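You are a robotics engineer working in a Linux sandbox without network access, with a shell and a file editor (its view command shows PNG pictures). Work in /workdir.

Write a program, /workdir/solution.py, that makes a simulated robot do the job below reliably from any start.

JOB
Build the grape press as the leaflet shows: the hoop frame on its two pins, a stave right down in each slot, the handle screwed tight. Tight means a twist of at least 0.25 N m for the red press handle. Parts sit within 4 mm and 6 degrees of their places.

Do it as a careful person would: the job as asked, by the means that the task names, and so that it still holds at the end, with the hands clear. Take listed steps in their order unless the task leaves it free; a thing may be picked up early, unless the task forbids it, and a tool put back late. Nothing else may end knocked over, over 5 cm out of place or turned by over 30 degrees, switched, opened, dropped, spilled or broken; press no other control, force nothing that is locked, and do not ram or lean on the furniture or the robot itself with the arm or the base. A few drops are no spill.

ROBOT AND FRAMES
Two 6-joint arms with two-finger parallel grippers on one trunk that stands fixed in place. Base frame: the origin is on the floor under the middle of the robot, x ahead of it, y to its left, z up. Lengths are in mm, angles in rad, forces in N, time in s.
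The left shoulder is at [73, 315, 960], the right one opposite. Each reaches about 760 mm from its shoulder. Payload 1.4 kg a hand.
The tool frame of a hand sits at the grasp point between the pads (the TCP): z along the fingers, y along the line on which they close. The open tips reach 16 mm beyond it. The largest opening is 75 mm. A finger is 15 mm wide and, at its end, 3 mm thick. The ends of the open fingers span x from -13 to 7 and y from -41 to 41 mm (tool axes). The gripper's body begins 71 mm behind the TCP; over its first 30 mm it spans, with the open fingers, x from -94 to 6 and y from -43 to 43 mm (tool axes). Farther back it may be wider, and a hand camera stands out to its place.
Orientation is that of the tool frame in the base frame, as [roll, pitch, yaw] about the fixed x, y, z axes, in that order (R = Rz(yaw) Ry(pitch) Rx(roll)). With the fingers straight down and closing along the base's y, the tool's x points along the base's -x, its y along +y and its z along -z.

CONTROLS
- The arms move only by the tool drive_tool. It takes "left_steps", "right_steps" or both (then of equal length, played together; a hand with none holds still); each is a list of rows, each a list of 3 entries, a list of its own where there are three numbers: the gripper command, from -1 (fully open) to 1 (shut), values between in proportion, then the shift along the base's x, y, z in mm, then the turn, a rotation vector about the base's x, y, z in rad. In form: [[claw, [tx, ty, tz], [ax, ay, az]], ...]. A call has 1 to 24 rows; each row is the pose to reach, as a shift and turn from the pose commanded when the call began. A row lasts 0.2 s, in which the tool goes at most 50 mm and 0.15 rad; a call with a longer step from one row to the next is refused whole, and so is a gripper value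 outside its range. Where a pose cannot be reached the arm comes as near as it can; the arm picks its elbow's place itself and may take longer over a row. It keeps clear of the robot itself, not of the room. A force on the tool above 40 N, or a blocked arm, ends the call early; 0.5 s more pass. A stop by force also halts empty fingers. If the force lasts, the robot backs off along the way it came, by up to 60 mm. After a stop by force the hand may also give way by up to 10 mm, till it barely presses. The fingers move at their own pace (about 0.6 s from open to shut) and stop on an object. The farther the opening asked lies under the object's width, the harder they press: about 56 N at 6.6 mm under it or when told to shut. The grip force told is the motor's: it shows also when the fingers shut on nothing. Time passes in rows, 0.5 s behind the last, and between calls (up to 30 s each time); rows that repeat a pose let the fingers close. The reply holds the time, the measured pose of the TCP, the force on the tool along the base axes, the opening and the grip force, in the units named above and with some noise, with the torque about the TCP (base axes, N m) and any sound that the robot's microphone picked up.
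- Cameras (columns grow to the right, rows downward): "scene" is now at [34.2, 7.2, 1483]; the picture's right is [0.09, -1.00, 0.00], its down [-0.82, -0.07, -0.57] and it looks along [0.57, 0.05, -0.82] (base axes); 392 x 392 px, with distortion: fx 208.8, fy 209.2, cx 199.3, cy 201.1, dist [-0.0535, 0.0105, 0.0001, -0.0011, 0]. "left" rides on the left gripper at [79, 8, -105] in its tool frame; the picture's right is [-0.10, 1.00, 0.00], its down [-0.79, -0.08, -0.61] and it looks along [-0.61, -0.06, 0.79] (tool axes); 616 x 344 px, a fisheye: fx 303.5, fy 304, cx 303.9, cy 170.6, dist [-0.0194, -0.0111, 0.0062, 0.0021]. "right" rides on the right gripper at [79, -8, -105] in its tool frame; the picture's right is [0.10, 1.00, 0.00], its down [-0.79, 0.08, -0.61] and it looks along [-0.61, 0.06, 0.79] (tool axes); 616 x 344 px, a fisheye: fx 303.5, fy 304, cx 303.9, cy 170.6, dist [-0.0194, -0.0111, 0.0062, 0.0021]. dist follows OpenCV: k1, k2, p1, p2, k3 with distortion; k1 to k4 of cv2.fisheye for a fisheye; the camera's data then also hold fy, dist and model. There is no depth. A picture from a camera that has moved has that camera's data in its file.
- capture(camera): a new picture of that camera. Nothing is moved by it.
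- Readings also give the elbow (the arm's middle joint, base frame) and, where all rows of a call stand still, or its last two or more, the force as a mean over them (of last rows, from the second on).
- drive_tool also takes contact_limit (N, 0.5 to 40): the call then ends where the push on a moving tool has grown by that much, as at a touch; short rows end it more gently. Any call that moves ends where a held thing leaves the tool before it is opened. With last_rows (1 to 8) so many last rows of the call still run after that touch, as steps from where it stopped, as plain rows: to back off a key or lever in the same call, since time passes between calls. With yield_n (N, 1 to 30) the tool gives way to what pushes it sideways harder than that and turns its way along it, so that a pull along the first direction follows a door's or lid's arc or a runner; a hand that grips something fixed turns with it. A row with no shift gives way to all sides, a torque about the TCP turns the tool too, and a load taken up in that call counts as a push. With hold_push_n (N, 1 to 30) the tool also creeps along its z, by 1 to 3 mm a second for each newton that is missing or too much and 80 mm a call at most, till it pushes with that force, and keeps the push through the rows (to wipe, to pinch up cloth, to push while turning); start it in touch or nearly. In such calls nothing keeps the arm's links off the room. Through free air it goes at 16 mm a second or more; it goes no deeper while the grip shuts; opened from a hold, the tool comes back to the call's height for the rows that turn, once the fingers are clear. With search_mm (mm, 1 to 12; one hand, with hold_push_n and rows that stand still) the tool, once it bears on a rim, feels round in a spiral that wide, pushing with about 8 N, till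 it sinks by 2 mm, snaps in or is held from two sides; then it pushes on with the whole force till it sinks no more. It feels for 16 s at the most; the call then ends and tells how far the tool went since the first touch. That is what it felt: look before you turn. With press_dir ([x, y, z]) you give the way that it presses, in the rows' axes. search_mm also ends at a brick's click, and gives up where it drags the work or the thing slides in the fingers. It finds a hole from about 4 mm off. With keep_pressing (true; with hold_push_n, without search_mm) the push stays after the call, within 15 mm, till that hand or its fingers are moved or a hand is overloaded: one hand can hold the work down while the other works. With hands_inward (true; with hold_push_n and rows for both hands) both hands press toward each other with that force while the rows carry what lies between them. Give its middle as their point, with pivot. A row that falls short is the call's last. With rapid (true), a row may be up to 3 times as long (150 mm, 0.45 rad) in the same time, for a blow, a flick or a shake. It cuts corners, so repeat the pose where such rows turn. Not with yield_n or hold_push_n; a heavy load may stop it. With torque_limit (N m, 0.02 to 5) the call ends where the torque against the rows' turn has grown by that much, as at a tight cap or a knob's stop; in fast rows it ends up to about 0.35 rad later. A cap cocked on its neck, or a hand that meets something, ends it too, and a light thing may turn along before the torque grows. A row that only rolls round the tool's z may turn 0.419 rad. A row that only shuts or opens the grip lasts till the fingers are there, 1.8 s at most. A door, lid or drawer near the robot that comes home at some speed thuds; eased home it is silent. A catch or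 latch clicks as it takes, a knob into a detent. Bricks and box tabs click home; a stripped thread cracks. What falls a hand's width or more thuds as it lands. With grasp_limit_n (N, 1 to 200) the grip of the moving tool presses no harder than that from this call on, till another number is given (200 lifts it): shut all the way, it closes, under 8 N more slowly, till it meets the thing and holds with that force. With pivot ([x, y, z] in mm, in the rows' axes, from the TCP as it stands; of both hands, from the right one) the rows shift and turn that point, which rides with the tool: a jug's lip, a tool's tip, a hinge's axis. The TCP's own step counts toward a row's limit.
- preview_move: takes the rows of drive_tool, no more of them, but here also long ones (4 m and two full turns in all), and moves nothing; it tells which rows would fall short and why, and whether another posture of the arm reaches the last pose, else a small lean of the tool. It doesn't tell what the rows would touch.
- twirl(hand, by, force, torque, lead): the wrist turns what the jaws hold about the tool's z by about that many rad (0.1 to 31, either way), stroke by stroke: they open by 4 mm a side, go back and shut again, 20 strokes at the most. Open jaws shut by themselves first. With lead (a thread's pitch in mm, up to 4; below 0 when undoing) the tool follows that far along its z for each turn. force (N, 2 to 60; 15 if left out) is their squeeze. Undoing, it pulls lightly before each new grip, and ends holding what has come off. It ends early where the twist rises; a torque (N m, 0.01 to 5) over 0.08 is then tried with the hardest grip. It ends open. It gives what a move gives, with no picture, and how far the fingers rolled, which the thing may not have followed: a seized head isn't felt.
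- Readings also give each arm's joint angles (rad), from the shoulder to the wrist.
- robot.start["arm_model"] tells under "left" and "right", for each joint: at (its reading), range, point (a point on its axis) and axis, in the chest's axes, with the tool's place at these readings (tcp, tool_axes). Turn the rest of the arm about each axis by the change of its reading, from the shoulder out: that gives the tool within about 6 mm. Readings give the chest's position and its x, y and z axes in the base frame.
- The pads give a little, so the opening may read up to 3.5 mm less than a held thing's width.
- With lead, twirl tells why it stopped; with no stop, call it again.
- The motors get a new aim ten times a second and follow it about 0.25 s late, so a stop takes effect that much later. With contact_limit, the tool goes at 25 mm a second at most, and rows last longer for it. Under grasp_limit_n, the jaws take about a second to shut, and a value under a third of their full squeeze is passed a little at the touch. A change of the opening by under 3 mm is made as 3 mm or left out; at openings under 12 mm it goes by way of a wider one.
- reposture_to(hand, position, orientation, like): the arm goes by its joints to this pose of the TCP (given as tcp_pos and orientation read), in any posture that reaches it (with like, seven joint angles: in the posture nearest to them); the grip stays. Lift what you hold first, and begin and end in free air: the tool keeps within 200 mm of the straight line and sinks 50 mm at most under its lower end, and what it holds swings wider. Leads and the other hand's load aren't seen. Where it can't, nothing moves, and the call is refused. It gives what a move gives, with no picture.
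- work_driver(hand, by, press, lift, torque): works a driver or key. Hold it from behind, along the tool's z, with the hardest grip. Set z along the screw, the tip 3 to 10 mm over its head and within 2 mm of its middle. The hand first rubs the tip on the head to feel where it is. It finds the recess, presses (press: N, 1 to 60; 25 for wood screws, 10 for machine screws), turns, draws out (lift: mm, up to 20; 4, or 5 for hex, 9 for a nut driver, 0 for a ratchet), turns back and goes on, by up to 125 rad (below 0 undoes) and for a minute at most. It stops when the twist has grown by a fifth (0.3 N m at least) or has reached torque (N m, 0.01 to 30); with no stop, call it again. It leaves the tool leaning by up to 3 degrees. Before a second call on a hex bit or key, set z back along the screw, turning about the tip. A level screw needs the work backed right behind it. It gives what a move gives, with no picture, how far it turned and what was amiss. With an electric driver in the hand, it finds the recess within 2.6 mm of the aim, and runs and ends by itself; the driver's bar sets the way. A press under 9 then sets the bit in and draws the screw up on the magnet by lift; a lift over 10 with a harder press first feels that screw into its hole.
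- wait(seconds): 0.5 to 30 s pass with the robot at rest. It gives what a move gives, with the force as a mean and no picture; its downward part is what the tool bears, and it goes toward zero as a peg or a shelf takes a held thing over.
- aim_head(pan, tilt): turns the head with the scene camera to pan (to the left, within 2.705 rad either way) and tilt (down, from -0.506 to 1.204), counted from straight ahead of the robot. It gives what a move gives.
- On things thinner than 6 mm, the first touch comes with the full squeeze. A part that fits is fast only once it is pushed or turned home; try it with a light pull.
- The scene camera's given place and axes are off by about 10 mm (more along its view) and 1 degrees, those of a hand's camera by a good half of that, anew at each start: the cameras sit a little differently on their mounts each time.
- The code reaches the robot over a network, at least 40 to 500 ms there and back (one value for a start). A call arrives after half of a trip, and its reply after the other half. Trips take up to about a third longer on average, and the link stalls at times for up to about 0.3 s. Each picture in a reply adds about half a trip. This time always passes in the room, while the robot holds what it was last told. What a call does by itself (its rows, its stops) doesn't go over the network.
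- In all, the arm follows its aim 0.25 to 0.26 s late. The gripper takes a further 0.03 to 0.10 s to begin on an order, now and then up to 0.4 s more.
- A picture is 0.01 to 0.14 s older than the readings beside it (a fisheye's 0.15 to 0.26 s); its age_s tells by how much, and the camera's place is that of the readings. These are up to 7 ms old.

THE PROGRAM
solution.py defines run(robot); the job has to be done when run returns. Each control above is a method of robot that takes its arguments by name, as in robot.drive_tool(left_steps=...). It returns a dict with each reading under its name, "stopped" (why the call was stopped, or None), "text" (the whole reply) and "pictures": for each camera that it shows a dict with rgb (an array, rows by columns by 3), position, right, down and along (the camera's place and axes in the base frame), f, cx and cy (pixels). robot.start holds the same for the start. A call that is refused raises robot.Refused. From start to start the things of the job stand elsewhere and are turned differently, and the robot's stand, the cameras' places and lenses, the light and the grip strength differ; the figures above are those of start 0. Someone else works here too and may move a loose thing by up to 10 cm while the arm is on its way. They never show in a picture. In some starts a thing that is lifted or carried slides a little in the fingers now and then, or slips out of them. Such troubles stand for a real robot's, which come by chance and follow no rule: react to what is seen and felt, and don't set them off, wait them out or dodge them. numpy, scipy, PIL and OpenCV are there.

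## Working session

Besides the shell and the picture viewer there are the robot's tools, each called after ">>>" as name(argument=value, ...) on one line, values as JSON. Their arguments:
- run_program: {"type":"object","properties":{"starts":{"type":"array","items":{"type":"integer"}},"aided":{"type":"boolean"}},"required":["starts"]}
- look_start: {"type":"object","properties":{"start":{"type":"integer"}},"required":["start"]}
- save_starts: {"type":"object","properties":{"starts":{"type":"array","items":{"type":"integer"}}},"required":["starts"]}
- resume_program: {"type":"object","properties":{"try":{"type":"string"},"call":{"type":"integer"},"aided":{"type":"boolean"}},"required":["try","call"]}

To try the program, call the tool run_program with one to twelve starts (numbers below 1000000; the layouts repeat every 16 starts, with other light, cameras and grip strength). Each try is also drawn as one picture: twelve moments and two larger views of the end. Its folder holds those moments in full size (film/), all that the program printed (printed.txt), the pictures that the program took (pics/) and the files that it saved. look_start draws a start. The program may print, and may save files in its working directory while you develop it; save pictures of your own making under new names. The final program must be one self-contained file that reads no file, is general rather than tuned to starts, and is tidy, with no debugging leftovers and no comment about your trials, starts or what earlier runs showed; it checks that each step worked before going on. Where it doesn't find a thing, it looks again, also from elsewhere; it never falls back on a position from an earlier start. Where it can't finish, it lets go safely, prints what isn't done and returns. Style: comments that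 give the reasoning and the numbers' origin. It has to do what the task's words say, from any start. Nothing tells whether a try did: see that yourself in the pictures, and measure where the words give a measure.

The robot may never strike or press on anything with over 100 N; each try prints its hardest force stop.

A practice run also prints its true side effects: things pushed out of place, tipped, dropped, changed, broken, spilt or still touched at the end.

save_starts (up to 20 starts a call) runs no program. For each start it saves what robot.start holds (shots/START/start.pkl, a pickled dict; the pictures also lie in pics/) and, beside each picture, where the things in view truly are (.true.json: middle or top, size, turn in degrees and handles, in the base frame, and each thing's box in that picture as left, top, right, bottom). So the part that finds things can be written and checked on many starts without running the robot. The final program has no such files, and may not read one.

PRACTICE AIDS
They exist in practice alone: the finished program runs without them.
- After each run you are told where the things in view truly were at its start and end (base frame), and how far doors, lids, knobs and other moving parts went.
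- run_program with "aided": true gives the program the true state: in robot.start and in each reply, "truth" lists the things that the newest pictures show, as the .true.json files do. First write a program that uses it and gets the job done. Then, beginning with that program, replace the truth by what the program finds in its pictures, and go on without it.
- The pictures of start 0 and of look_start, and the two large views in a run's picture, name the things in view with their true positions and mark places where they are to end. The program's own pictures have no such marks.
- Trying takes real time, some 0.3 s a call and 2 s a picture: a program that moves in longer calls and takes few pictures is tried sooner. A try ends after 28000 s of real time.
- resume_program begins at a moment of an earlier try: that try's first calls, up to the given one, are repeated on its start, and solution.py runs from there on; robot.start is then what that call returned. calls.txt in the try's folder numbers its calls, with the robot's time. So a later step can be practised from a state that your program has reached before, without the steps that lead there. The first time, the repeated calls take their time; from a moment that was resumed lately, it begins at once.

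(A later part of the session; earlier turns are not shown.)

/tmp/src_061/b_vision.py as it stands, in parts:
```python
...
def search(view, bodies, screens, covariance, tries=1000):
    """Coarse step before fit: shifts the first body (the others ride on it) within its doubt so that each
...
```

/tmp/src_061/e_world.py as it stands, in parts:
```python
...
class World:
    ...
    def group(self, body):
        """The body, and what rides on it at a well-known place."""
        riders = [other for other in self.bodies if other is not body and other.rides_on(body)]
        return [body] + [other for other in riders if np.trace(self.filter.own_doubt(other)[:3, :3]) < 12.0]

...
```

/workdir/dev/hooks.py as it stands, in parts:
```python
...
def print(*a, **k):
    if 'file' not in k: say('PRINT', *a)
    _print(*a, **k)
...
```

>>> run_program(starts=[204,205,206,207,208,209,210,211,212,213,214,219])

```text
start 204: the program ran to its end; ended at 1687 s after 779 calls; force stops 0; side effects: none; picture: runs/062_start204/film.png
truly, at the start (base frame, mm): grape press base middle [476.0, -50.0, 830.0], turned -90.0 degrees; steel strainer middle [555.0, -268.0, 751.0], turned -88.0 degrees; round pressing board middle [640.0, -463.0, 755.0], turned -24.0 degrees; pressing block middle [659.0, -28.0, 749.0], turned -63.0 degrees; pressing block middle [394.0, -265.0, 749.0], turned -115.0 degrees; pressing block middle [308.0, -72.0, 749.0], turned 93.0 degrees; brass thrust collar middle [678.0, -342.0, 751.0], turned -121.0 degrees; slotted hoop frame middle [554.0, 218.0, 782.0], turned -93.0 degrees; oak stave middle [354.0, 343.0, 802.0], turned -95.0 degrees; oak stave middle [350.0, 302.0, 802.0], turned -95.0 degrees; oak stave middle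 [347.0, 260.0, 802.0], turned -95.0 degrees; oak stave middle [343.0, 218.0, 802.0], turned -95.0 degrees; oak stave middle [340.0, 176.0, 802.0], turned -95.0 degrees; oak stave middle [336.0, 134.0, 802.0], turned -95.0 degrees; oak stave middle [405.0, 339.0, 802.0], turned -95.0 degrees; oak stave middle [402.0, 297.0, 802.0], turned -95.0 degrees
truly, at the end (base frame, mm): grape press base middle [411.0, -37.0, 830.0], turned -93.0 degrees; steel strainer middle [421.0, -37.0, 785.0], turned -50.0 degrees; round pressing board middle [423.0, -37.0, 811.0], turned 31.0 degrees; pressing block middle [422.0, -36.0, 871.0], turned -91.0 degrees; pressing block middle [423.0, -37.0, 835.0], turned -94.0 degrees; pressing block middle [422.0, -36.0, 853.0], turned -4.0 degrees; brass thrust collar middle [421.0, -38.0, 891.0], turned -70.0 degrees; slotted hoop frame middle [422.0, -37.0, 816.0], turned 88.0 degrees; oak stave middle [419.0, -105.0, 832.0], turned 178.0 degrees; oak stave middle [479.0, -73.0, 832.0], turned -122.0 degrees; oak stave middle [482.0, -5.0, 832.0], turned -61.0 degrees; oak stave middle [424.0, 31.0, 832.0], turned 178.0 degrees; oak stave middle [364.0, 0.0, 832.0], turned -121.0 degrees; oak stave middle [362.0, -69.0, 832.0], turned -62.0 degrees; oak stave middle [453.0, -97.0, 832.0], turned -152.0 degrees; oak stave middle [489.0, -40.0, 832.0], turned -92.0 degrees
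The press is built.

start 205: the program ran to its end; ended at 2588 s after 1040 calls; force stops 0; side effects: press handle on the floor; picture: runs/062_start205/film.png
truly, at the start (base frame, mm): grape press base middle [530.0, 59.0, 830.0], turned -93.0 degrees; steel strainer middle [606.0, -188.0, 751.0], turned 96.0 degrees; round pressing board middle [595.0, -357.0, 755.0], turned -180.0 degrees; pressing block middle [483.0, -143.0, 749.0], turned -92.0 degrees; pressing block middle [396.0, -157.0, 749.0], turned -73.0 degrees; pressing block middle [313.0, -83.0, 749.0], turned -95.0 degrees; brass thrust collar middle [355.0, -254.0, 751.0], turned 13.0 degrees; slotted hoop frame middle [565.0, 329.0, 782.0], turned -91.0 degrees; oak stave middle [321.0, 440.0, 802.0], turned -87.0 degrees; oak stave middle [324.0, 398.0, 802.0], turned -87.0 degrees; oak stave middle [326.0, 356.0, 802.0], turned -87.0 degrees; oak stave middle [328.0, 314.0, 802.0], turned -87.0 degrees; oak stave middle [331.0, 272.0, 802.0], turned -87.0 degrees; oak stave middle [333.0, 230.0, 802.0], turned -87.0 degrees; oak stave middle [373.0, 443.0, 802.0], turned -87.0 degrees; oak stave middle [375.0, 401.0, 802.0], turned -87.0 degrees
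truly, at the end (base frame, mm): grape press base middle [444.0, 39.0, 830.0], turned -92.0 degrees; pressing block middle [455.0, 38.0, 835.0], turned -92.0 degrees; pressing block middle [457.0, 40.0, 871.0], turned -91.0 degrees; pressing block middle [455.0, 38.0, 853.0], turned -2.0 degrees; brass thrust collar middle [454.0, 38.0, 891.0], turned 50.0 degrees; slotted hoop frame middle [455.0, 39.0, 816.0], turned 87.0 degrees; oak stave middle [513.0, 3.0, 832.0], turned -123.0 degrees; oak stave middle [419.0, -18.0, 832.0], turned 147.0 degrees; oak stave middle [491.0, 96.0, 832.0], turned -33.0 degrees; oak stave middle [424.0, 100.0, 832.0], turned -152.0 degrees; oak stave middle [387.0, 43.0, 832.0], turned -92.0 degrees; oak stave middle [486.0, -21.0, 832.0], turned -153.0 degrees; oak stave middle [523.0, 36.0, 832.0], turned -93.0 degrees; oak stave middle [515.0, 70.0, 832.0], turned -63.0 degrees; oak stave middle [458.0, 107.0, 832.0], turned -3.0 degrees; oak stave middle [398.0, 76.0, 832.0], turned -123.0 degrees
block 3: stopped in row 4 (left hand): the held thing left the tool; the commanded pose is now the measured one
stave 5: stopped in row 1 (left hand): the held thing left the tool; the commanded pose is now the measured one
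stave 12: the stave is not to be seen where it should be
handle: stopped in row 12 (right hand): the held thing left the tool; the commanded pose is now the measured one
handle: not to be found: handle
handle: not to be found: handle
handle: no grip gets a handle to its place
handle: no grip gets a handle to its place
handle: no grip gets a handle to its place
ep, arguments): job.withdraw(); raise RuntimeError('gave up ' + name)
                                                               ^^^^^^^^^^^^^^^^^^^^^^^^^^^^^^^^^^^^^
RuntimeError: gave up handle

start 206: the program ran to its end; ended at 655 s after 296 calls; force stops 0; side effects: none; picture: runs/062_start206/film.png
truly, at the start (base frame, mm): grape press base middle [432.0, 37.0, 830.0], turned -93.0 degrees; steel strainer middle [542.0, -160.0, 751.0], turned -82.0 degrees; round pressing board middle [545.0, -349.0, 755.0], turned -174.0 degrees; pressing block middle [409.0, -160.0, 749.0], turned -84.0 degrees; pressing block middle [321.0, -154.0, 749.0], turned -82.0 degrees; pressing block middle [402.0, -280.0, 749.0], turned -168.0 degrees; brass thrust collar middle [361.0, -407.0, 751.0], turned -58.0 degrees; slotted hoop frame middle [501.0, 317.0, 782.0], turned -92.0 degrees; oak stave middle [263.0, 455.0, 802.0], turned -77.0 degrees; oak stave middle [272.0, 414.0, 802.0], turned -77.0 degrees; oak stave middle [281.0, 374.0, 802.0], turned -77.0 degrees; oak stave middle [291.0, 333.0, 802.0], turned -77.0 degrees; oak stave middle [300.0, 292.0, 802.0], turned -77.0 degrees; oak stave middle [309.0, 251.0, 802.0], turned -77.0 degrees; oak stave middle [314.0, 467.0, 802.0], turned -77.0 degrees; oak stave middle [323.0, 426.0, 802.0], turned -77.0 degrees
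truly, at the end (base frame, mm): grape press base middle [432.0, 37.0, 830.0], turned -93.0 degrees; steel strainer middle [444.0, 37.0, 785.0], turned -50.0 degrees; round pressing board middle [442.0, 36.0, 811.0], turned -123.0 degrees; pressing block middle [441.0, 36.0, 835.0], turned -93.0 degrees; pressing block middle [443.0, 36.0, 853.0], turned -3.0 degrees; pressing block middle [444.0, 37.0, 871.0], turned -93.0 degrees; brass thrust collar middle [361.0, -407.0, 751.0], turned -58.0 degrees; slotted hoop frame middle [536.0, 350.0, 782.0], turned -61.0 degrees; oak stave middle [263.0, 455.0, 802.0], turned -77.0 degrees; oak stave middle [272.0, 414.0, 802.0], turned -77.0 degrees; oak stave middle [281.0, 374.0, 802.0], turned -77.0 degrees; oak stave middle [291.0, 333.0, 802.0], turned -77.0 degrees; oak stave middle [300.0, 292.0, 802.0], turned -77.0 degrees; oak stave middle [309.0, 251.0, 802.0], turned -77.0 degrees; oak stave middle [314.0, 467.0, 802.0], turned -77.0 degrees; oak stave middle [323.0, 426.0, 802.0], turned -77.0 degrees
frame: the fingers missed the frame
frame: the fingers missed the frame
frame: the fingers missed the frame
frame: the fingers missed the frame
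frame: the fingers missed the frame
frame: stopped in row 6 (left hand): the held thing left the tool; the commanded pose is now the measured one
tep, arguments): job.withdraw(); raise RuntimeError('gave up ' + name)
                                                               ^^^^^^^^^^^^^^^^^^^^^^^^^^^^^^^^^^^^^
RuntimeError: gave up frame

start 207: the program ran to its end; ended at 3268 s after 1259 calls; force stops 0; side effects: press handle on the floor; picture: runs/062_start207/film.png
truly, at the start (base frame, mm): grape press base middle [520.0, 97.0, 830.0], turned -96.0 degrees; steel strainer middle [633.0, -109.0, 751.0], turned -96.0 degrees; round pressing board middle [665.0, -349.0, 755.0], turned 72.0 degrees; pressing block middle [552.0, -234.0, 749.0], turned -172.0 degrees; pressing block middle [496.0, -93.0, 749.0], turned -127.0 degrees; pressing block middle [389.0, -116.0, 749.0], turned -73.0 degrees; brass thrust collar middle [386.0, -243.0, 751.0], turned 110.0 degrees; slotted hoop frame middle [605.0, 374.0, 782.0], turned -96.0 degrees; oak stave middle [385.0, 529.0, 802.0], turned -88.0 degrees; oak stave middle [387.0, 487.0, 802.0], turned -88.0 degrees; oak stave middle [388.0, 445.0, 802.0], turned -88.0 degrees; oak stave middle [389.0, 403.0, 802.0], turned -88.0 degrees; oak stave middle [390.0, 361.0, 802.0], turned -88.0 degrees; oak stave middle [391.0, 319.0, 802.0], turned -88.0 degrees; oak stave middle [437.0, 530.0, 802.0], turned -88.0 degrees; oak stave middle [439.0, 488.0, 802.0], turned -88.0 degrees
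truly, at the end (base frame, mm): grape press base middle [441.0, 17.0, 830.0], turned -91.0 degrees; pressing block middle [451.0, 16.0, 853.0], turned 180.0 degrees; pressing block middle [453.0, 16.0, 835.0], turned -92.0 degrees; pressing block middle [452.0, 17.0, 871.0], turned -92.0 degrees; brass thrust collar middle [452.0, 17.0, 891.0], turned 145.0 degrees; slotted hoop frame middle [452.0, 17.0, 816.0], turned -91.0 degrees; oak stave middle [511.0, -18.0, 832.0], turned -120.0 degrees; oak stave middle [512.0, 51.0, 832.0], turned 119.0 degrees; oak stave middle [488.0, 76.0, 832.0], turned 149.0 degrees; oak stave middle [419.0, 77.0, 832.0], turned -151.0 degrees; oak stave middle [384.0, 18.0, 832.0], turned -91.0 degrees; oak stave middle [485.0, -42.0, 832.0], turned -151.0 degrees; oak stave middle [521.0, 17.0, 832.0], turned -91.0 degrees; oak stave middle [418.0, -41.0, 832.0], turned -31.0 degrees; oak stave middle [395.0, 53.0, 832.0], turned -121.0 degrees; oak stave middle [393.0, -16.0, 832.0], turned 119.0 degrees
stave 6: stopped in row 7 (left hand): the held thing left the tool; the commanded pose is now the measured one
stave 12: no stave is to be found
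stave 12: stopped in row 6 (left hand): the held thing left the tool; the commanded pose is now the measured one
handle: stopped in row 5 (right hand): the held thing left the tool; the commanded pose is now the measured one
handle: not to be found: handle
handle: not to be found: handle
handle: not to be found: handle
handle: not to be found: handle
handle: not to be found: handle
ep, arguments): job.withdraw(); raise RuntimeError('gave up ' + name)
                                                               ^^^^^^^^^^^^^^^^^^^^^^^^^^^^^^^^^^^^^
RuntimeError: gave up handle

start 208: the program ran to its end; ended at 1789 s after 778 calls; force stops 0; side effects: none; picture: runs/062_start208/film.png
truly, at the start (base frame, mm): grape press base middle [635.0, 61.0, 830.0], turned -88.0 degrees; steel strainer middle [707.0, -171.0, 751.0], turned -100.0 degrees; round pressing board middle [751.0, -352.0, 755.0], turned 110.0 degrees; pressing block middle [510.0, -376.0, 749.0], turned 18.0 degrees; pressing block middle [412.0, 48.0, 749.0], turned -118.0 degrees; pressing block middle [496.0, -135.0, 749.0], turned 86.0 degrees; brass thrust collar middle [557.0, -173.0, 751.0], turned 102.0 degrees; slotted hoop frame middle [629.0, 327.0, 782.0], turned -104.0 degrees; oak stave middle [435.0, 449.0, 802.0], turned -93.0 degrees; oak stave middle [432.0, 407.0, 802.0], turned -93.0 degrees; oak stave middle [430.0, 365.0, 802.0], turned -93.0 degrees; oak stave middle [428.0, 323.0, 802.0], turned -93.0 degrees; oak stave middle [425.0, 281.0, 802.0], turned -93.0 degrees; oak stave middle [423.0, 239.0, 802.0], turned -93.0 degrees; oak stave middle [487.0, 446.0, 802.0], turned -93.0 degrees; oak stave middle [484.0, 404.0, 802.0], turned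 -93.0 degrees
truly, at the end (base frame, mm): grape press base middle [495.0, 46.0, 830.0], turned -85.0 degrees; steel strainer middle [504.0, 46.0, 785.0], turned -89.0 degrees; round pressing board middle [507.0, 47.0, 811.0], turned 165.0 degrees; pressing block middle [506.0, 48.0, 853.0], turned 5.0 degrees; pressing block middle [507.0, 46.0, 871.0], turned -86.0 degrees; pressing block middle [507.0, 47.0, 835.0], turned 95.0 degrees; brass thrust collar middle [505.0, 48.0, 891.0], turned 116.0 degrees; slotted hoop frame middle [506.0, 47.0, 816.0], turned -85.0 degrees; oak stave middle [512.0, -20.0, 832.0], turned -175.0 degrees; oak stave middle [567.0, 19.0, 832.0], turned -115.0 degrees; oak stave middle [562.0, 87.0, 832.0], turned 125.0 degrees; oak stave middle [500.0, 115.0, 832.0], turned -175.0 degrees; oak stave middle [444.0, 76.0, 832.0], turned -115.0 degrees; oak stave middle [451.0, 8.0, 832.0], turned -55.0 degrees; oak stave middle [545.0, -8.0, 832.0], turned -145.0 degrees; oak stave middle [573.0, 53.0, 832.0], turned -85.0 degrees
collar: stopped in row 4 (right hand): the held thing left the tool; the commanded pose is now the measured one
The press is built.

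start 209: the program ran to its end; ended at 2129 s after 914 calls; force stops 0; side effects: none; picture: runs/062_start209/film.png
truly, at the start (base frame, mm): grape press base middle [658.0, 88.0, 830.0], turned -86.0 degrees; steel strainer middle [754.0, -110.0, 751.0], turned -83.0 degrees; round pressing board middle [732.0, -276.0, 755.0], turned -52.0 degrees; pressing block middle [621.0, -101.0, 749.0], turned -72.0 degrees; pressing block middle [521.0, -101.0, 749.0], turned -100.0 degrees; pressing block middle [456.0, -93.0, 749.0], turned 81.0 degrees; brass thrust collar middle [569.0, -322.0, 751.0], turned -170.0 degrees; slotted hoop frame middle [694.0, 389.0, 782.0], turned -69.0 degrees; oak stave middle [468.0, 490.0, 802.0], turned -86.0 degrees; oak stave middle [471.0, 448.0, 802.0], turned -86.0 degrees; oak stave middle [474.0, 406.0, 802.0], turned -86.0 degrees; oak stave middle [477.0, 364.0, 802.0], turned -86.0 degrees; oak stave middle [480.0, 322.0, 802.0], turned -86.0 degrees; oak stave middle [483.0, 280.0, 802.0], turned -86.0 degrees; oak stave middle [519.0, 493.0, 802.0], turned -86.0 degrees; oak stave middle [523.0, 452.0, 802.0], turned -86.0 degrees
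truly, at the end (base frame, mm): grape press base middle [531.0, 100.0, 830.0], turned -88.0 degrees; steel strainer middle [540.0, 100.0, 785.0], turned -81.0 degrees; round pressing board middle [541.0, 102.0, 811.0], turned -1.0 degrees; pressing block middle [543.0, 101.0, 871.0], turned 92.0 degrees; pressing block middle [542.0, 101.0, 835.0], turned 91.0 degrees; pressing block middle [542.0, 102.0, 853.0], turned -178.0 degrees; brass thrust collar middle [542.0, 100.0, 891.0], turned -123.0 degrees; slotted hoop frame middle [541.0, 101.0, 816.0], turned -89.0 degrees; oak stave middle [543.0, 33.0, 832.0], turned -178.0 degrees; oak stave middle [601.0, 69.0, 832.0], turned -119.0 degrees; oak stave middle [599.0, 137.0, 832.0], turned -59.0 degrees; oak stave middle [574.0, 161.0, 832.0], turned 151.0 degrees; oak stave middle [481.0, 134.0, 832.0], turned -118.0 degrees; oak stave middle [483.0, 66.0, 832.0], turned -59.0 degrees; oak stave middle [577.0, 43.0, 832.0], turned -149.0 degrees; oak stave middle [609.0, 103.0, 832.0], turned -89.0 degrees
The press is built.

start 210: the program ran to its end; ended at 1587 s after 652 calls; force stops 0; side effects: none; picture: runs/062_start210/film.png
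truly, at the start (base frame, mm): grape press base middle [494.0, 52.0, 830.0], turned -96.0 degrees; steel strainer middle [563.0, -190.0, 751.0], turned -117.0 degrees; round pressing board middle [544.0, -385.0, 755.0], turned 178.0 degrees; pressing block middle [306.0, 70.0, 749.0], turned -83.0 degrees; pressing block middle [443.0, -150.0, 749.0], turned -101.0 degrees; pressing block middle [308.0, -155.0, 749.0], turned -89.0 degrees; brass thrust collar middle [406.0, -384.0, 751.0], turned -57.0 degrees; slotted hoop frame middle [544.0, 310.0, 782.0], turned -98.0 degrees; oak stave middle [340.0, 461.0, 802.0], turned -92.0 degrees; oak stave middle [338.0, 419.0, 802.0], turned -92.0 degrees; oak stave middle [337.0, 377.0, 802.0], turned -92.0 degrees; oak stave middle [335.0, 335.0, 802.0], turned -92.0 degrees; oak stave middle [334.0, 293.0, 802.0], turned -92.0 degrees; oak stave middle [332.0, 251.0, 802.0], turned -92.0 degrees; oak stave middle [392.0, 459.0, 802.0], turned -92.0 degrees; oak stave middle [390.0, 417.0, 802.0], turned -92.0 degrees
truly, at the end (base frame, mm): grape press base middle [429.0, 41.0, 830.0], turned -95.0 degrees; steel strainer middle [438.0, 40.0, 785.0], turned -93.0 degrees; round pressing board middle [438.0, 40.0, 811.0], turned -136.0 degrees; pressing block middle [441.0, 41.0, 871.0], turned -93.0 degrees; pressing block middle [440.0, 39.0, 835.0], turned -95.0 degrees; pressing block middle [440.0, 41.0, 853.0], turned -4.0 degrees; brass thrust collar middle [439.0, 41.0, 891.0], turned -2.0 degrees; slotted hoop frame middle [440.0, 41.0, 816.0], turned 85.0 degrees; oak stave middle [434.0, -27.0, 832.0], turned 175.0 degrees; oak stave middle [495.0, 2.0, 832.0], turned -125.0 degrees; oak stave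 middle [501.0, 69.0, 832.0], turned -65.0 degrees; oak stave middle [446.0, 109.0, 832.0], turned 175.0 degrees; oak stave middle [384.0, 80.0, 832.0], turned -125.0 degrees; oak stave middle [378.0, 12.0, 832.0], turned -65.0 degrees; oak stave middle [469.0, -21.0, 832.0], turned -155.0 degrees; oak stave middle [508.0, 35.0, 832.0], turned -95.0 degrees
The press is built.

start 211: the program ran to its end; ended at 1576 s after 762 calls; force stops 0; side effects: none; picture: runs/062_start211/film.png
truly, at the start (base frame, mm): grape press base middle [573.0, 50.0, 830.0], turned -92.0 degrees; steel strainer middle [632.0, -168.0, 751.0], turned -90.0 degrees; round pressing board middle [674.0, -317.0, 755.0], turned -89.0 degrees; pressing block middle [736.0, -188.0, 749.0], turned -96.0 degrees; pressing block middle [544.0, -409.0, 749.0], turned -111.0 degrees; pressing block middle [455.0, -247.0, 749.0], turned -3.0 degrees; brass thrust collar middle [522.0, -111.0, 751.0], turned -147.0 degrees; slotted hoop frame middle [664.0, 348.0, 782.0], turned -75.0 degrees; oak stave middle [413.0, 473.0, 802.0], turned -85.0 degrees; oak stave middle [417.0, 431.0, 802.0], turned -85.0 degrees; oak stave middle [420.0, 390.0, 802.0], turned -85.0 degrees; oak stave middle [424.0, 348.0, 802.0], turned -85.0 degrees; oak stave middle [427.0, 306.0, 802.0], turned -85.0 degrees; oak stave middle [431.0, 264.0, 802.0], turned -85.0 degrees; oak stave middle [465.0, 478.0, 802.0], turned -85.0 degrees; oak stave middle [469.0, 436.0, 802.0], turned -85.0 degrees
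truly, at the end (base frame, mm): grape press base middle [489.0, 45.0, 830.0], turned -91.0 degrees; round pressing board middle [500.0, 45.0, 811.0], turned -42.0 degrees; pressing block middle [501.0, 46.0, 871.0], turned -91.0 degrees; pressing block middle [501.0, 46.0, 853.0], turned -180.0 degrees; pressing block middle [500.0, 46.0, 835.0], turned 89.0 degrees; brass thrust collar middle [500.0, 46.0, 891.0], turned -119.0 degrees; slotted hoop frame middle [500.0, 45.0, 816.0], turned -91.0 degrees; oak stave middle [499.0, -23.0, 832.0], turned 179.0 degrees; oak stave middle [558.0, 11.0, 832.0], turned -121.0 degrees; oak stave middle [559.0, 79.0, 832.0], turned -61.0 degrees; oak stave middle [501.0, 114.0, 832.0], turned 179.0 degrees; oak stave middle [442.0, 81.0, 832.0], turned -121.0 degrees; oak stave middle [441.0, 13.0, 832.0], turned -61.0 degrees; oak stave middle [532.0, -14.0, 832.0], turned -151.0 degrees; oak stave middle [568.0, 45.0, 832.0], turned -91.0 degrees; oak stave middle [534.0, 104.0, 832.0], turned 149.0 degrees
The press is built.

start 212: the program ran to its end; ended at 1278 s after 665 calls; force stops 0; side effects: none; picture: runs/062_start212/film.png
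truly, at the start (base frame, mm): grape press base middle [486.0, 107.0, 830.0], turned -86.0 degrees; steel strainer middle [620.0, -127.0, 751.0], turned -91.0 degrees; round pressing board middle [624.0, -309.0, 755.0], turned -78.0 degrees; pressing block middle [452.0, -318.0, 749.0], turned -40.0 degrees; pressing block middle [426.0, -90.0, 749.0], turned -104.0 degrees; pressing block middle [343.0, -77.0, 749.0], turned -91.0 degrees; brass thrust collar middle [427.0, -196.0, 751.0], turned 65.0 degrees; slotted hoop frame middle [503.0, 393.0, 782.0], turned -92.0 degrees; oak stave middle [321.0, 510.0, 802.0], turned -90.0 degrees; oak stave middle [321.0, 468.0, 802.0], turned -90.0 degrees; oak stave middle [321.0, 426.0, 802.0], turned -90.0 degrees; oak stave middle [321.0, 384.0, 802.0], turned -90.0 degrees; oak stave middle [321.0, 342.0, 802.0], turned -90.0 degrees; oak stave middle [321.0, 300.0, 802.0], turned -90.0 degrees; oak stave middle [373.0, 510.0, 802.0], turned -90.0 degrees; oak stave middle [373.0, 468.0, 802.0], turned -90.0 degrees
truly, at the end (base frame, mm): grape press base middle [416.0, 89.0, 830.0], turned -84.0 degrees; steel strainer middle [426.0, 90.0, 785.0], turned -63.0 degrees; round pressing board middle [426.0, 90.0, 811.0], turned -30.0 degrees; pressing block middle [426.0, 89.0, 871.0], turned 100.0 degrees; pressing block middle [426.0, 92.0, 835.0], turned -81.0 degrees; pressing block middle [426.0, 91.0, 853.0], turned 9.0 degrees; brass thrust collar middle [427.0, 90.0, 891.0], turned 100.0 degrees; slotted hoop frame middle [427.0, 90.0, 816.0], turned -84.0 degrees; oak stave middle [434.0, 23.0, 832.0], turned -174.0 degrees; oak stave middle [489.0, 63.0, 832.0], turned -114.0 degrees; oak stave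 middle [482.0, 131.0, 832.0], turned 126.0 degrees; oak stave middle [420.0, 158.0, 832.0], turned -174.0 degrees; oak stave middle [365.0, 117.0, 832.0], turned -114.0 degrees; oak stave middle [373.0, 50.0, 832.0], turned -54.0 degrees; oak stave middle [467.0, 36.0, 832.0], turned -144.0 degrees; oak stave middle [494.0, 98.0, 832.0], turned -84.0 degrees
The press is built.

start 213: the program ran to its end; ended at 1457 s after 711 calls; force stops 0; side effects: none; picture: runs/062_start213/film.png
truly, at the start (base frame, mm): grape press base middle [570.0, 1.0, 830.0], turned -180.0 degrees; steel strainer middle [619.0, -247.0, 751.0], turned 168.0 degrees; round pressing board middle [706.0, -440.0, 755.0], turned 52.0 degrees; pressing block middle [517.0, -194.0, 749.0], turned -92.0 degrees; pressing block middle [452.0, -208.0, 749.0], turned -85.0 degrees; pressing block middle [367.0, -199.0, 749.0], turned -76.0 degrees; brass thrust collar middle [408.0, -81.0, 751.0], turned 113.0 degrees; slotted hoop frame middle [604.0, 275.0, 782.0], turned -79.0 degrees; oak stave middle [417.0, 380.0, 802.0], turned -91.0 degrees; oak stave middle [417.0, 338.0, 802.0], turned -91.0 degrees; oak stave middle [417.0, 296.0, 802.0], turned -91.0 degrees; oak stave middle [416.0, 254.0, 802.0], turned -91.0 degrees; oak stave middle [416.0, 212.0, 802.0], turned -91.0 degrees; oak stave middle [415.0, 170.0, 802.0], turned -91.0 degrees; oak stave middle [469.0, 380.0, 802.0], turned -91.0 degrees; oak stave middle [469.0, 338.0, 802.0], turned -91.0 degrees
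truly, at the end (base frame, mm): grape press base middle [446.0, 1.0, 830.0], turned 178.0 degrees; steel strainer middle [444.0, -11.0, 785.0], turned -156.0 degrees; round pressing board middle [446.0, -9.0, 811.0], turned 101.0 degrees; pressing block middle [446.0, -9.0, 871.0], turned 180.0 degrees; pressing block middle [445.0, -9.0, 835.0], turned 179.0 degrees; pressing block middle [445.0, -9.0, 853.0], turned -91.0 degrees; brass thrust collar middle [447.0, -11.0, 891.0], turned 119.0 degrees; slotted hoop frame middle [445.0, -10.0, 816.0], turned -1.0 degrees; oak stave middle [377.0, -9.0, 832.0], turned -92.0 degrees; oak stave middle [410.0, -68.0, 832.0], turned 148.0 degrees; oak stave middle [477.0, -70.0, 832.0], turned -151.0 degrees; oak stave middle [513.0, -12.0, 832.0], turned -92.0 degrees; oak stave middle [481.0, 48.0, 832.0], turned -32.0 degrees; oak stave middle [413.0, 50.0, 832.0], turned -152.0 degrees; oak stave middle [385.0, -43.0, 832.0], turned 118.0 degrees; oak stave middle [443.0, -78.0, 832.0], turned 178.0 degrees
The press is built.

start 214: the program ran to its end; ended at 1783 s after 838 calls; force stops 0; side effects: none; picture: runs/062_start214/film.png
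truly, at the start (base frame, mm): grape press base middle [479.0, 3.0, 830.0], turned -87.0 degrees; steel strainer middle [622.0, -216.0, 751.0], turned -93.0 degrees; round pressing board middle [600.0, -350.0, 755.0], turned -90.0 degrees; pressing block middle [745.0, -374.0, 749.0], turned 125.0 degrees; pressing block middle [382.0, -182.0, 749.0], turned -94.0 degrees; pressing block middle [448.0, -310.0, 749.0], turned -82.0 degrees; brass thrust collar middle [515.0, -209.0, 751.0], turned 67.0 degrees; slotted hoop frame middle [566.0, 287.0, 782.0], turned -96.0 degrees; oak stave middle [371.0, 402.0, 802.0], turned -90.0 degrees; oak stave middle [371.0, 360.0, 802.0], turned -90.0 degrees; oak stave middle [371.0, 318.0, 802.0], turned -90.0 degrees; oak stave middle [371.0, 276.0, 802.0], turned -90.0 degrees; oak stave middle [371.0, 234.0, 802.0], turned -90.0 degrees; oak stave middle [371.0, 192.0, 802.0], turned -90.0 degrees; oak stave middle [423.0, 402.0, 802.0], turned -90.0 degrees; oak stave middle [423.0, 360.0, 802.0], turned -90.0 degrees
truly, at the end (base frame, mm): grape press base middle [444.0, 10.0, 830.0], turned -91.0 degrees; pressing block middle [455.0, 11.0, 871.0], turned -94.0 degrees; pressing block middle [454.0, 11.0, 835.0], turned -94.0 degrees; pressing block middle [454.0, 11.0, 853.0], turned -2.0 degrees; brass thrust collar middle [454.0, 10.0, 891.0], turned 103.0 degrees; slotted hoop frame middle [455.0, 11.0, 816.0], turned -91.0 degrees; oak stave middle [513.0, -25.0, 832.0], turned -121.0 degrees; oak stave middle [515.0, 43.0, 832.0], turned -61.0 degrees; oak stave middle [457.0, 78.0, 832.0], turned 179.0 degrees; oak stave middle [397.0, 46.0, 832.0], turned -121.0 degrees; oak stave middle [396.0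, -22.0, 832.0], turned -61.0 degrees; oak stave middle [488.0, -49.0, 832.0], turned -151.0 degrees; oak stave middle [491.0, 69.0, 832.0], turned 149.0 degrees; oak stave middle [422.0, 70.0, 832.0], turned -151.0 degrees; oak stave middle [387.0, 13.0, 832.0], turned -91.0 degrees; oak stave middle [420.0, -48.0, 832.0], turned -31.0 degrees
handle: stopped in row 7 (right hand): the held thing left the tool; the commanded pose is now the measured one
handle: stopped in row 11 (right hand): the held thing left the tool; the commanded pose is now the measured one
handle tight: the handle has not come down on the collar
handle tight: the handle has not come down on the collar
handle tight: the handle has not come down on the collar
handle tight: the handle has not come down on the collar
handle tight: the handle has not come down on the collar
handle tight: the handle has not come down on the collar
guments): job.withdraw(); raise RuntimeError('gave up ' + name)
                                                               ^^^^^^^^^^^^^^^^^^^^^^^^^^^^^^^^^^^^^
RuntimeError: gave up handle tight

start 219: the program ran to its end; ended at 1455 s after 735 calls; force stops 0; side effects: none; picture: runs/062_start219/film.png
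truly, at the start (base frame, mm): grape press base middle [586.0, -104.0, 830.0], turned -98.0 degrees; steel strainer middle [670.0, -305.0, 751.0], turned -90.0 degrees; round pressing board middle [757.0, -455.0, 755.0], turned 54.0 degrees; pressing block middle [554.0, -309.0, 749.0], turned -83.0 degrees; pressing block middle [498.0, -295.0, 749.0], turned -90.0 degrees; pressing block middle [420.0, -299.0, 749.0], turned 100.0 degrees; brass thrust collar middle [622.0, -464.0, 751.0], turned -73.0 degrees; slotted hoop frame middle [655.0, 157.0, 782.0], turned -95.0 degrees; oak stave middle [461.0, 312.0, 802.0], turned -93.0 degrees; oak stave middle [458.0, 270.0, 802.0], turned -93.0 degrees; oak stave middle [456.0, 228.0, 802.0], turned -93.0 degrees; oak stave middle [454.0, 186.0, 802.0], turned -93.0 degrees; oak stave middle [452.0, 144.0, 802.0], turned -93.0 degrees; oak stave middle [450.0, 102.0, 802.0], turned -93.0 degrees; oak stave middle [512.0, 309.0, 802.0], turned -93.0 degrees; oak stave middle [510.0, 267.0, 802.0], turned -93.0 degrees
truly, at the end (base frame, mm): grape press base middle [482.0, -60.0, 830.0], turned -105.0 degrees; steel strainer middle [492.0, -63.0, 785.0], turned -65.0 degrees; round pressing board middle [492.0, -63.0, 811.0], turned 87.0 degrees; pressing block middle [494.0, -64.0, 871.0], turned 73.0 degrees; pressing block middle [494.0, -62.0, 835.0], turned -105.0 degrees; pressing block middle [493.0, -62.0, 853.0], turned 164.0 degrees; brass thrust collar middle [494.0, -64.0, 891.0], turned -26.0 degrees; slotted hoop frame middle [493.0, -63.0, 816.0], turned -105.0 degrees; oak stave middle [510.0, -128.0, 832.0], turned -165.0 degrees; oak stave middle [558.0, -80.0, 832.0], turned -105.0 degrees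; oak stave middle [475.0, -128.0, 832.0], turned -16.0 degrees; oak stave middle [541.0, -15.0, 832.0], turned -45.0 degrees; oak stave middle [445.0, -15.0, 832.0], turned -135.0 degrees; oak stave middle [427.0, -80.0, 832.0], turned -75.0 degrees; oak stave middle [540.0, -111.0, 832.0], turned -135.0 degrees; oak stave middle [558.0, -45.0, 832.0], turned -75.0 degrees
The press is built.
```

```bash
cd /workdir
for s in 205 207 214; do echo "== $s"; sed -n '/===== 23/,$p' runs/062_start$s/log.txt | grep -E "grip|slide|REPLY|PRINT|locate handle True|settle" | head -22 | cut -c1-135; done
```

```text
== 205
1768.5 c765 grip handle right hold [ 0.5  0.   0.   7.  31.  47.   0. ] tilt 31 turns 180 108 0.1s
1778.5 c767   settle right 2 at [ 378.  -432.2  818.2] miss [ 1.4 -2.   1.2] [-1.9 -9.3 -1.1] lag [ -4.4  -2.4   2.  -10.2   2.8   4.7]
1781.5 c769   settle right 1 at [ 377.9 -432.8  791.3] miss [ 1.1 -0.8  0.9] [-3.9 -4.9  1.1] lag [-0.2 -1.7  0.4 -5.2 -1.4  2.3]
1784.2 c771   settle right 1 at [ 376.8 -432.2  791.5] miss [ 1.8 -1.2  0.6] [ 2.2 -8.2 -0.7] lag [-4.1  0.1 -1.9 -5.7  5.5  1.3]
1786.1 c772   slide [ -0.   -0.  -27.7] short [ 0.5 -1.1 -1.4] F [-0.1, 0.6, 0.3] lag [-2.   6.2 -0.  -8.6 -1.8 -2.2]
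1787.5 c773   grip 0.0 -> 31.1 at [ 377.2 -432.2  765.1]
1789.6 c774   slide [ 0.  0. 55.] short [ 2.2 -1.8  3.3] F [-0.9, 1.2, -3.0] lag [-4.  -9.4  0.8 -7.   1.  -5.2]
1793.4 c776 REPLY drive_tool stopped in row 12 (right hand): the held thing left the tool [([422.9, -374.9, 951.8], [-1.9, 0.0, -1.4])]
1793.4 c776 PRINT handle: stopped in row 12 (right hand): the held thing left the tool; the commanded pose is now the measured one
1794.9 c777 REPLY drive_tool None [([422.9, -374.8, 951.8], [0.2, -0.1, 0.0])] {'heard': 'thud, thud, thud, thud'} ['heard: thud, thud,
1810.5 c782   settle left 2 at [381.7  82.2 980.8] miss [-2.7 -0.4 -2. ] [ 4.9 11.9  1.4] lag [-3.6  4.   2.2  6.4 -2.1  5.4]
1830.2 c788   settle right 2 at [ 340.8 -108.6  947.3] miss [1.2 1.5 0.1] [ 3.9 -4.4  3.8] lag [ 1.3  1.6 -1.3 -6.2  1.7  1.9]
1830.2 c789   locate handle True [0. 0.] -> [819.7 -49.8] yaw 9
1839.0 c791   settle right 1 at [ 568.7 -132.3  969.3] miss [-0.7 -0.3  1.7] [-2.7 -0.1 -3.7] lag [ 1.2 -0.3 -7.2  9.  -4.9 -0.1]
1855.6 c796   settle left 2 at [254.8 169.8 934.5] miss [-0.8 -2.5  2.1] [0.2 5.5 2.5] lag [ -6.9   5.7 -13.2  12.   -3.2   9.4]
1875.0 c802   settle right 2 at [ 254.5 -167.5  935.5] miss [-0.6  0.1  1. ] [ 4.8  0.8 -0.2] lag [-1.1 -4.1  0.   2.2  4.4  1. ]
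1883.6 c805   settle right 1 at [183.6  20.3 948. ] miss [ 0.2 -1.8 -0.5] [-3.1  0.5 -3.3] lag [-2.1 -2.6  5.2  1.8 -0.4 -0.6]
1902.1 c810   settle left 1 at [295.4 301.9 935.7] miss [-0.5 -1.9  0.8] [-3.   3.   0.8] lag [-5.2  0.5 -3.1  5.8 -3.2  6.1]
1910.6 c813   settle left 1 at [445.9 299.8 977.2] miss [0.5 0.2 1.5] [-1.7 -1.5  5.4] lag [ 1.2  0.3 -4.4  4.  -1.5  5.4]
1922.6 c817   settle left 2 at [219.1 153.5 978.2] miss [ 1.5 -2.4  0.6] [ 4.7  1.2 -0.4] lag [ -3.7  14.5 -12.4   1.7   1.6   3.5]
1945.9 c823   settle right 2 at [144.6 -81.9 936.5] miss [0.5 0.9 0.1] [ 3.9 -2.8 -0.8] lag [-0.  -0.6 -0.7 -3.5 -1.  -0.8]
1945.9 c824   locate handle True [0. 0.] -> [788.6 -76.1] yaw 159
== 207
1854.6 c785 grip handle right hold [ 0.5  0.   0.   7.  31.  47.   0. ] tilt 25 turns 180 96 0.1s
1866.3 c787   settle right 2 at [ 527.7 -344.1  815.2] miss [-0.8  0.3  4.1] [-0.1 -6.8 -2.8] lag [ -0.2 -11.5  10.3  -3.2  -3.1  -2.3]
1869.5 c789   settle right 1 at [ 528.5 -342.7  789. ] miss [-1.8 -0.7  3. ] [-4.3 -7.8 -2.6] lag [ -0.2 -17.4  20.7 -10.8  -4.4  -1.5]
1881.7 c796   settle right 6 at [ 526.  -344.6  792.6] miss [ 0.8  1.4 -0.6] [ 1.9 -1.4  2.1] lag [ 2.6  2.4 -1.9 -1.4  1.5 -1. ]
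1884.7 c798   slide [ -0.   -0.  -27.7] short [3.1 0.4 1.6] F [0.4, 0.1, 0.1] lag [ 1.1 -1.1 -3.4 -6.  -0.1 -4.1]
1886.7 c799   grip 0.0 -> 31.2 at [ 523.9 -343.1  762.4]
1888.8 c800   slide [ 0.  0. 55.] short [4.3 0.2 2.3] F [-0.6, 0.0, -2.0] lag [ 0.  -0.2 -7.6 -6.8  2.4 -1.9]
1896.8 c803 REPLY drive_tool stopped in row 5 (right hand): the held thing left the tool; [([480.8, -116.5, 982.2], [1.8, 0.1, 1.1])] {
1896.8 c803 PRINT handle: stopped in row 5 (right hand): the held thing left the tool; the commanded pose is now the measured one
1898.3 c804 REPLY drive_tool None [([481.1, -116.6, 981.8], [1.1, -0.2, -0.3])] {'heard': 'thud, thud, thud, thud'} ['heard: thud, thud
1915.8 c809   settle right 2 at [304.3 -63.3 946.7] miss [-0.4  2.6  0.7] [ 7.3 -5.8  2.6] lag [ 5.8 -2.9  2.  -8.5  0.2 -3.6]
1935.5 c815   settle left 2 at [372.3 162.8 947.8] miss [-0.8 -3.4 -0.4] [-9.2 -0.4  2.2] lag [-6.4 -0.9  3.2 -6.5 -4.3 11. ]
1943.8 c818   settle left 1 at [274.3 206.5 937.6] miss [-0.1 -3.1 -1.1] [-1.  -0.6  4.7] lag [-8.9  4.7 -0.3 -5.4 -0.7 13.8]
1952.5 c821   settle left 1 at [238.3  10.4 948.4] miss [-0.6 -2.3 -0.9] [ 1.2 -1.3  7.4] lag [-6.4  7.  -3.1 -3.6  6.2 12.9]
1973.5 c827   settle right 2 at [ 226.9 -135.3  935.6] miss [ 0.8 -0.1  1. ] [ 4.8 -4.   5. ] lag [-1.8 -4.3 -0.6 -1.2  0.6  6.7]
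1973.5 c828   locate handle True [0. 0.] -> [ 801.2 -103.3] yaw 35
1982.2 c830   settle right 1 at [ 601.3 -158.   934.6] miss [-0.5  1.5 -3.2] [3.7 5.7 3.7] lag [ 1.7  3.7  5.  -3.6  4.3 -0.1]
1987.0 c832   settle right 1 at [538.3 -66.9 975. ] miss [ 0.5  0.8 -4. ] [-6.3  5.1 -0.7] lag [ 2.1 13.1 -9.3  4.  -4.1 -1. ]
2005.1 c837   settle left 2 at [183.8 101.5 938. ] miss [-1.6 -2.2 -1.4] [-1.5 -0.   2.4] lag [-8.   4.   1.1 -6.5 -0.9 10.3]
2023.9 c842   settle right 1 at [ 394.6 -239.2  945.3] miss [ 1.8 -1.   2.2] [  1.  -10.6   3.4] lag [-3.6 -4.3 -1.9 -4.4  1.9  6.8]
2032.0 c845   settle right 1 at [ 290.  -259.4  938. ] miss [ 1.4  0.6 -1.5] [ 2.4 -2.2 -0. ] lag [ 0.1  4.   0.9 -7.4  2.1  0. ]
2046.9 c849   settle left 1 at [293.1 343.4 936. ] miss [-1.7 -2.3  0.6] [-2.4 -3.3  7.5] lag [ -4.3 -10.7   8.3  -0.4  -3.1  11.7]
== 214
1320.2 c609 grip handle right hold [ 0.  0.  0.  7. 31. 47.  0.] tilt 25 turns 180 132 0.1s
1330.3 c611   settle right 2 at [ 443.2 -412.8  818.9] miss [0.6 0.3 0.5] [ 1.2 -2.1  1.3] lag [ 0.7 -0.3 -1.2 -0.9  0.5 -0.6]
1333.1 c613   settle right 1 at [ 441.8 -410.8  791.3] miss [ 1.5 -0.4  0.9] [ 0.2 -6.3  0.2] lag [-0.7 -1.  -1.  -4.1  2.2  0.1]
1335.5 c615   settle right 1 at [ 442.6 -411.4  791.5] miss [0.1 0.2 0.6] [-3.2  0.6 -0.1] lag [ 2.  -1.7 -0.5  1.7 -3.8 -0.6]
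1337.2 c616   slide [ -0.   -0.  -27.7] short [ 0.3 -0.9 -1.4] F [0.3, -0.1, 0.6] lag [-1.3  5.1 -2.  -3.2 -1.7 -0.2]
1338.6 c617   grip 0.0 -> 30.1 at [ 442.1 -410.7  765.6]
1340.5 c618   slide [ 0.  0. 55.] short [ 2.9 -2.1  5.2] F [0.5, -0.8, -2.3] lag [-3.1 -7.9 -9.2  5.2  0.3 -1.3]
1342.9 c620 REPLY drive_tool stopped in row 7 (right hand): the held thing left the tool; [([454.3, -407.7, 942.6], [-1.7, 1.1, -0.6])]
1342.9 c620 PRINT handle: stopped in row 7 (right hand): the held thing left the tool; the commanded pose is now the measured one
1349.2 c624   locate handle True [0. 0.] -> [ 438.8 -300.5] yaw 174
1356.9 c625   settle right 1 at [ 346.3 -299.5  934.5] miss [-0.4 -0.9  0.1] [-3.8 -1.5  0.2] lag [-0.7 -2.9  2.9 -1.6 -3.6  1.6]
1356.9 c626 grip handle right hold [ 0.  0.  0.  7. 31. 47.  0.] tilt 25 turns 180 132 0.1s
1362.3 c627   settle right 1 at [ 436.8 -301.7  820.1] miss [-0.   0.  -0.6] [2.7 4.7 2.3] lag [-1.7  3.6 -4.5  5.1  3.7  2.6]
1365.5 c629   settle right 1 at [ 437.  -300.8  792. ] miss [ 0.7 -0.7  0.1] [2.1 1.4 2.2] lag [-2.9  2.4 -4.9  3.6  3.7  4.2]
1368.2 c631   settle right 1 at [ 439.3 -302.   793.4] miss [-1.2  0.6 -1.2] [1.4 3.8 4.8] lag [ 0.6  1.6  2.8 -0.8  2.9  3.5]
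1370.0 c632   slide [ -0.   -0.  -27.7] short [-0.1 -0.5 -0.9] F [0.1, 0.1, 0.3] lag [ 0.2  1.8  2.2 -4.9 -3.   0.5]
1371.3 c633   grip 0.0 -> 30.1 at [ 438.  -300.9  765.1]
1373.3 c634   slide [ 0.  0. 55.] short [ 3.4 -0.2  4.1] F [-0.4, 0.4, -1.7] lag [ 0.1 -6.8 -6.  -0.4 -2.2 -3.6]
1377.0 c636 REPLY drive_tool stopped in row 11 (right hand): the held thing left the tool [([472.5, -245.4, 952.8], [-1.7, -0.7, -0.6])
1377.0 c636 PRINT handle: stopped in row 11 (right hand): the held thing left the tool; the commanded pose is now the measured one
1383.8 c640   locate handle True [0. 0.] -> [ 453.  -273.8] yaw 2
1392.0 c641   settle right 1 at [ 360.1 -279.9  933.6] miss [ 0.1 -0.1  0.9] [-0.6 -3.5 -0.6] lag [-0.1 -3.3  0.2 -0.3 -0.9 -0.4]
```

```bash
cd /workdir && sed -n '/===== 7/,$p' runs/062_start206/log.txt | grep -E "grip|slide|REPLY|PRINT|locate|orient" | head -40 | cut -c1-150
```

```text
 366.1 c167   orient base False -94 -> -94 0.00 vs 0.00 0.4s
 371.0 c169   orient base True -94 -> -94 0.17 vs 0.00 0.8s
 371.0 c170   orient frame True -2 -> 88 0.51 vs 0.23 0.5s
 371.0 c170 grip frame left hold [-0.5 34.  58.9 63.  16.  28.   0. ] tilt 10 turns 0 180 0.6s
 392.0 c179   slide [ -0.  -0. -30.] short [-1.7 -1.3 -1.4] F [-0.2, -0.9, 0.2] lag [-1.6 -0.8  9.  -4.  -1.4 -2.1]
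 393.4 c180   grip 0.0 -> 19.4 at [451.6 347.  822.6]
 394.8 c181   grip 28.0 -> 28.5 at [450.4 348.2 819.2]
 396.4 c182   slide [ 0.  0. 30.] short [-0.3  1.5 -0.6] F [0.4, -0.4, 0.2] lag [  0.9   3.8  -4.6   2.3   5.2 -11.6]
 396.4 c182 PRINT frame: the fingers missed the frame
 412.3 c189   orient base False -94 -> -94 0.00 vs 0.00 0.4s
 417.1 c191   orient base False -94 -> -94 0.00 vs 0.00 0.3s
 423.0 c193   orient base True -94 -> -94 0.65 vs 0.00 0.8s
 423.0 c193 grip frame left hold [-0.5 34.  58.9 63.  16.  28.   0. ] tilt 10 turns 0 180 0.6s
 442.1 c201   slide [ -0.  -0. -30.] short [-1.7 -0.5 -0.8] F [0.7, -0.8, 1.3] lag [-0.4  0.2  4.4  1.2  0.9 -0.1]
 443.5 c202   grip 0.0 -> 20.1 at [456.8 344.7 822.3]
 444.8 c203   grip 28.0 -> 28.1 at [454.7 345.7 819.8]
 446.4 c204   slide [ 0.  0. 30.] short [-1.5  0.3 -1. ] F [0.8, 0.0, -0.6] lag [-1.  -1.2  5.4 -2.5  5.6 -8.3]
 446.4 c204 PRINT frame: the fingers missed the frame
 462.1 c211   orient base False -93 -> -93 0.00 vs 0.00 0.4s
 467.1 c213   orient base False -94 -> -94 0.00 vs 0.00 0.4s
 472.9 c215   orient base True -94 -> -93 0.70 vs 0.00 0.8s
 472.9 c215 grip frame left hold [-0.5 34.  58.9 63.  16.  28.   0. ] tilt 10 turns 0 180 0.6s
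 492.2 c223   slide [ -0.  -0. -30.] short [-1.1 -0.6 -1.6] F [0.4, -0.7, 1.4] lag [-0.1  7.3 -3.7  6.2 -1.5 -2.2]
 493.6 c224   grip 0.0 -> 19.8 at [460.4 343.5 822.6]
 494.8 c225   grip 28.0 -> 27.7 at [458.4 343.4 819.2]
 496.4 c226   slide [ 0.  0. 30.] short [-0.6  1.2  1.4] F [-0.3, -0.3, -1.3] lag [ 1.6 -0.4 -5.8  7.9  2.8 -9. ]
 496.4 c226 PRINT frame: the fingers missed the frame
 512.2 c233   orient base False -93 -> -93 0.00 vs 0.00 0.4s
 517.2 c235   orient base False -94 -> -94 0.00 vs 0.00 0.3s
 523.0 c237   orient base True -93 -> -93 0.72 vs 0.00 0.8s
 523.0 c237 grip frame left hold [-0.5 34.  58.9 63.  16.  28.   0. ] tilt 10 turns 0 180 0.6s
 543.0 c245   slide [ -0.  -0. -30.] short [-0.9 -1.2 -0.9] F [0.0, -0.7, 1.3] lag [-1.9  4.2 -1.8  5.  -0.6  0.5]
 544.4 c246   grip 0.0 -> 19.4 at [465.5 342.3 822.2]
 545.8 c247   grip 28.0 -> 27.4 at [464.2 343.3 819.7]
 547.4 c248   slide [ 0.  0. 30.] short [-1.9  1.4  0.8] F [0.4, -0.1, -0.8] lag [ 2.7 -2.1 -0.4  6.7  4.4 -8.9]
 547.4 c248 PRINT frame: the fingers missed the frame
 563.6 c255   orient base False -93 -> -93 0.00 vs 0.00 0.4s
 568.5 c257   orient base False -93 -> -93 0.00 vs 0.00 0.4s
 574.6 c259   orient base True -93 -> -93 0.72 vs 0.00 0.8s
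 574.6 c259 grip frame left hold [-0.5 34.  58.9 63.  16.  28.   0. ] tilt 10 turns 0 180 0.6s
```

```bash
cd /workdir && sed -n '/===== 23/,$p' runs/062_start214/log.txt | grep -E "look .*handl" | head -16 | sed -E 's/ (base|rack):[^ ]*//g' | cut -c1-110; python - <<'E'
import glob,re
from collections import defaultdict
d=defaultdict(list)
for f in sorted(glob.glob('/workdir/runs/0[56]*/log.txt')):
    cur=None
    for l in open(f):
        m=re.search(r'grip (\w+) (left|right) hold \[(.*?)\] tilt (\d+)',l)
        if m: cur=m.groups()
        m=re.search(r'grip 0.0 -> ([\d.]+)',l)
        if m and cur and cur[0]=='frame':
            h=[float(x) for x in cur[2].split()]; d[int(cur[3])].append(round(float(m.group(1))-h[4],1)); cur=None
for k in sorted(d): print(k,d[k])
E
```

```text
1330.3 c612 look 160 right handl:0.86/125(1.9,0.4)
1333.1 c614 look 161 right handl:0.86/134(0.7,0.1)
1340.5 c619 look 162 right handl:0.84/117(1.6,0.3)
1356.9 c626 look 164 right hand:0.97(0.0) handl:0.75/150(3.5,0.2)
1362.3 c628 look 165 right handl:0.63/125(0.5,0.0)
1365.5 c630 look 166 right handl:0.63/133(0.3,0.1)
1373.3 c635 look 167 right handl:0.56/116(0.4,1.3)
1392.0 c642 look 169 right hand:0.97(0.0) handl:0.76/148(2.1,0.4)
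1397.5 c644 look 170 right handl:0.69/125(0.5,0.1)
1401.0 c646 look 171 right handl:0.67/133(0.4,0.0)
1409.9 c652 look 172 right handl:0.56/113(0.4,1.2)
1419.0 c656 look 173 right handl:0.48>>0.56/112(0.3,6.0)
1434.1 c665 look 174 right handl:0.50/111(0.6,0.2)
1448.4 c674 look 175 right handl:0.47/110(0.3,0.1)
1475.7 c690 look 176 right handl:0.69/142(0.4,0.8)
1508.8 c704 look 177 left handl:0.39>>0.50/121(2.2,8.7)
10 [3.9, 0.8, 1.5, 0.9, 0.8, 4.0, 1.0, 0.8, 1.2, 1.2, 1.2, 1.0, 1.4, 1.0, 3.4, 4.1, 3.8, 3.4, 3.4, 1.3, 1.6]
18 [0.6, 0.6, 0.7, 0.6, 0.7, 0.7]
25 [0.7, 0.7, 0.6, 0.5, 0.6, 0.6, 0.6, 0.6, 0.7, 0.7]
31 [0.4, 0.5]
37 [0.6, 1.1]
42 [1.1, 0.6, 0.7, 0.8, 0.6, 1.2, 0.6, 1.0, 0.6, 0.5, 0.6, 0.8, 0.8, 0.6, 0.6, 0.5, 0.7, 0.6, 0.6, 0.7, 0.7, 1.0, 0.6, 1.4, 0.6, 0.6, 0.6]
47 [1.2, 0.8, 1.1, 1.6, 0.8, 0.9, 1.3, 1.7, 1.3, 0.7, 2.6, 1.2, 0.9]
52 [0.9, 2.6, 0.9, 1.7, 1.7, 0.8, 0.8, 2.2, 1.0, 0.7, 1.5, 1.8, 1.0]
57 [1.2, 1.2, 0.8, 2.3, 2.7, 0.8, 2.8, 1.9, 0.7]
62 [0.8]
67 [1.1, 1.4]
```

```bash
cd /workdir && python - <<'E'
import cv2,numpy as np
ims=[]
for n in (161,166,171,177):
    im=cv2.imread('/workdir/runs/062_start214/ov/%03d.jpg'%n); im=im[250:688,380:860].copy(); cv2.putText(im,str(n),(4,18),0,.6,(0,255,255),2); ims.append(im)
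cv2.imwrite('/workdir/dev/m.png',np.hstack(ims))
E
```

```text
(no output)
```

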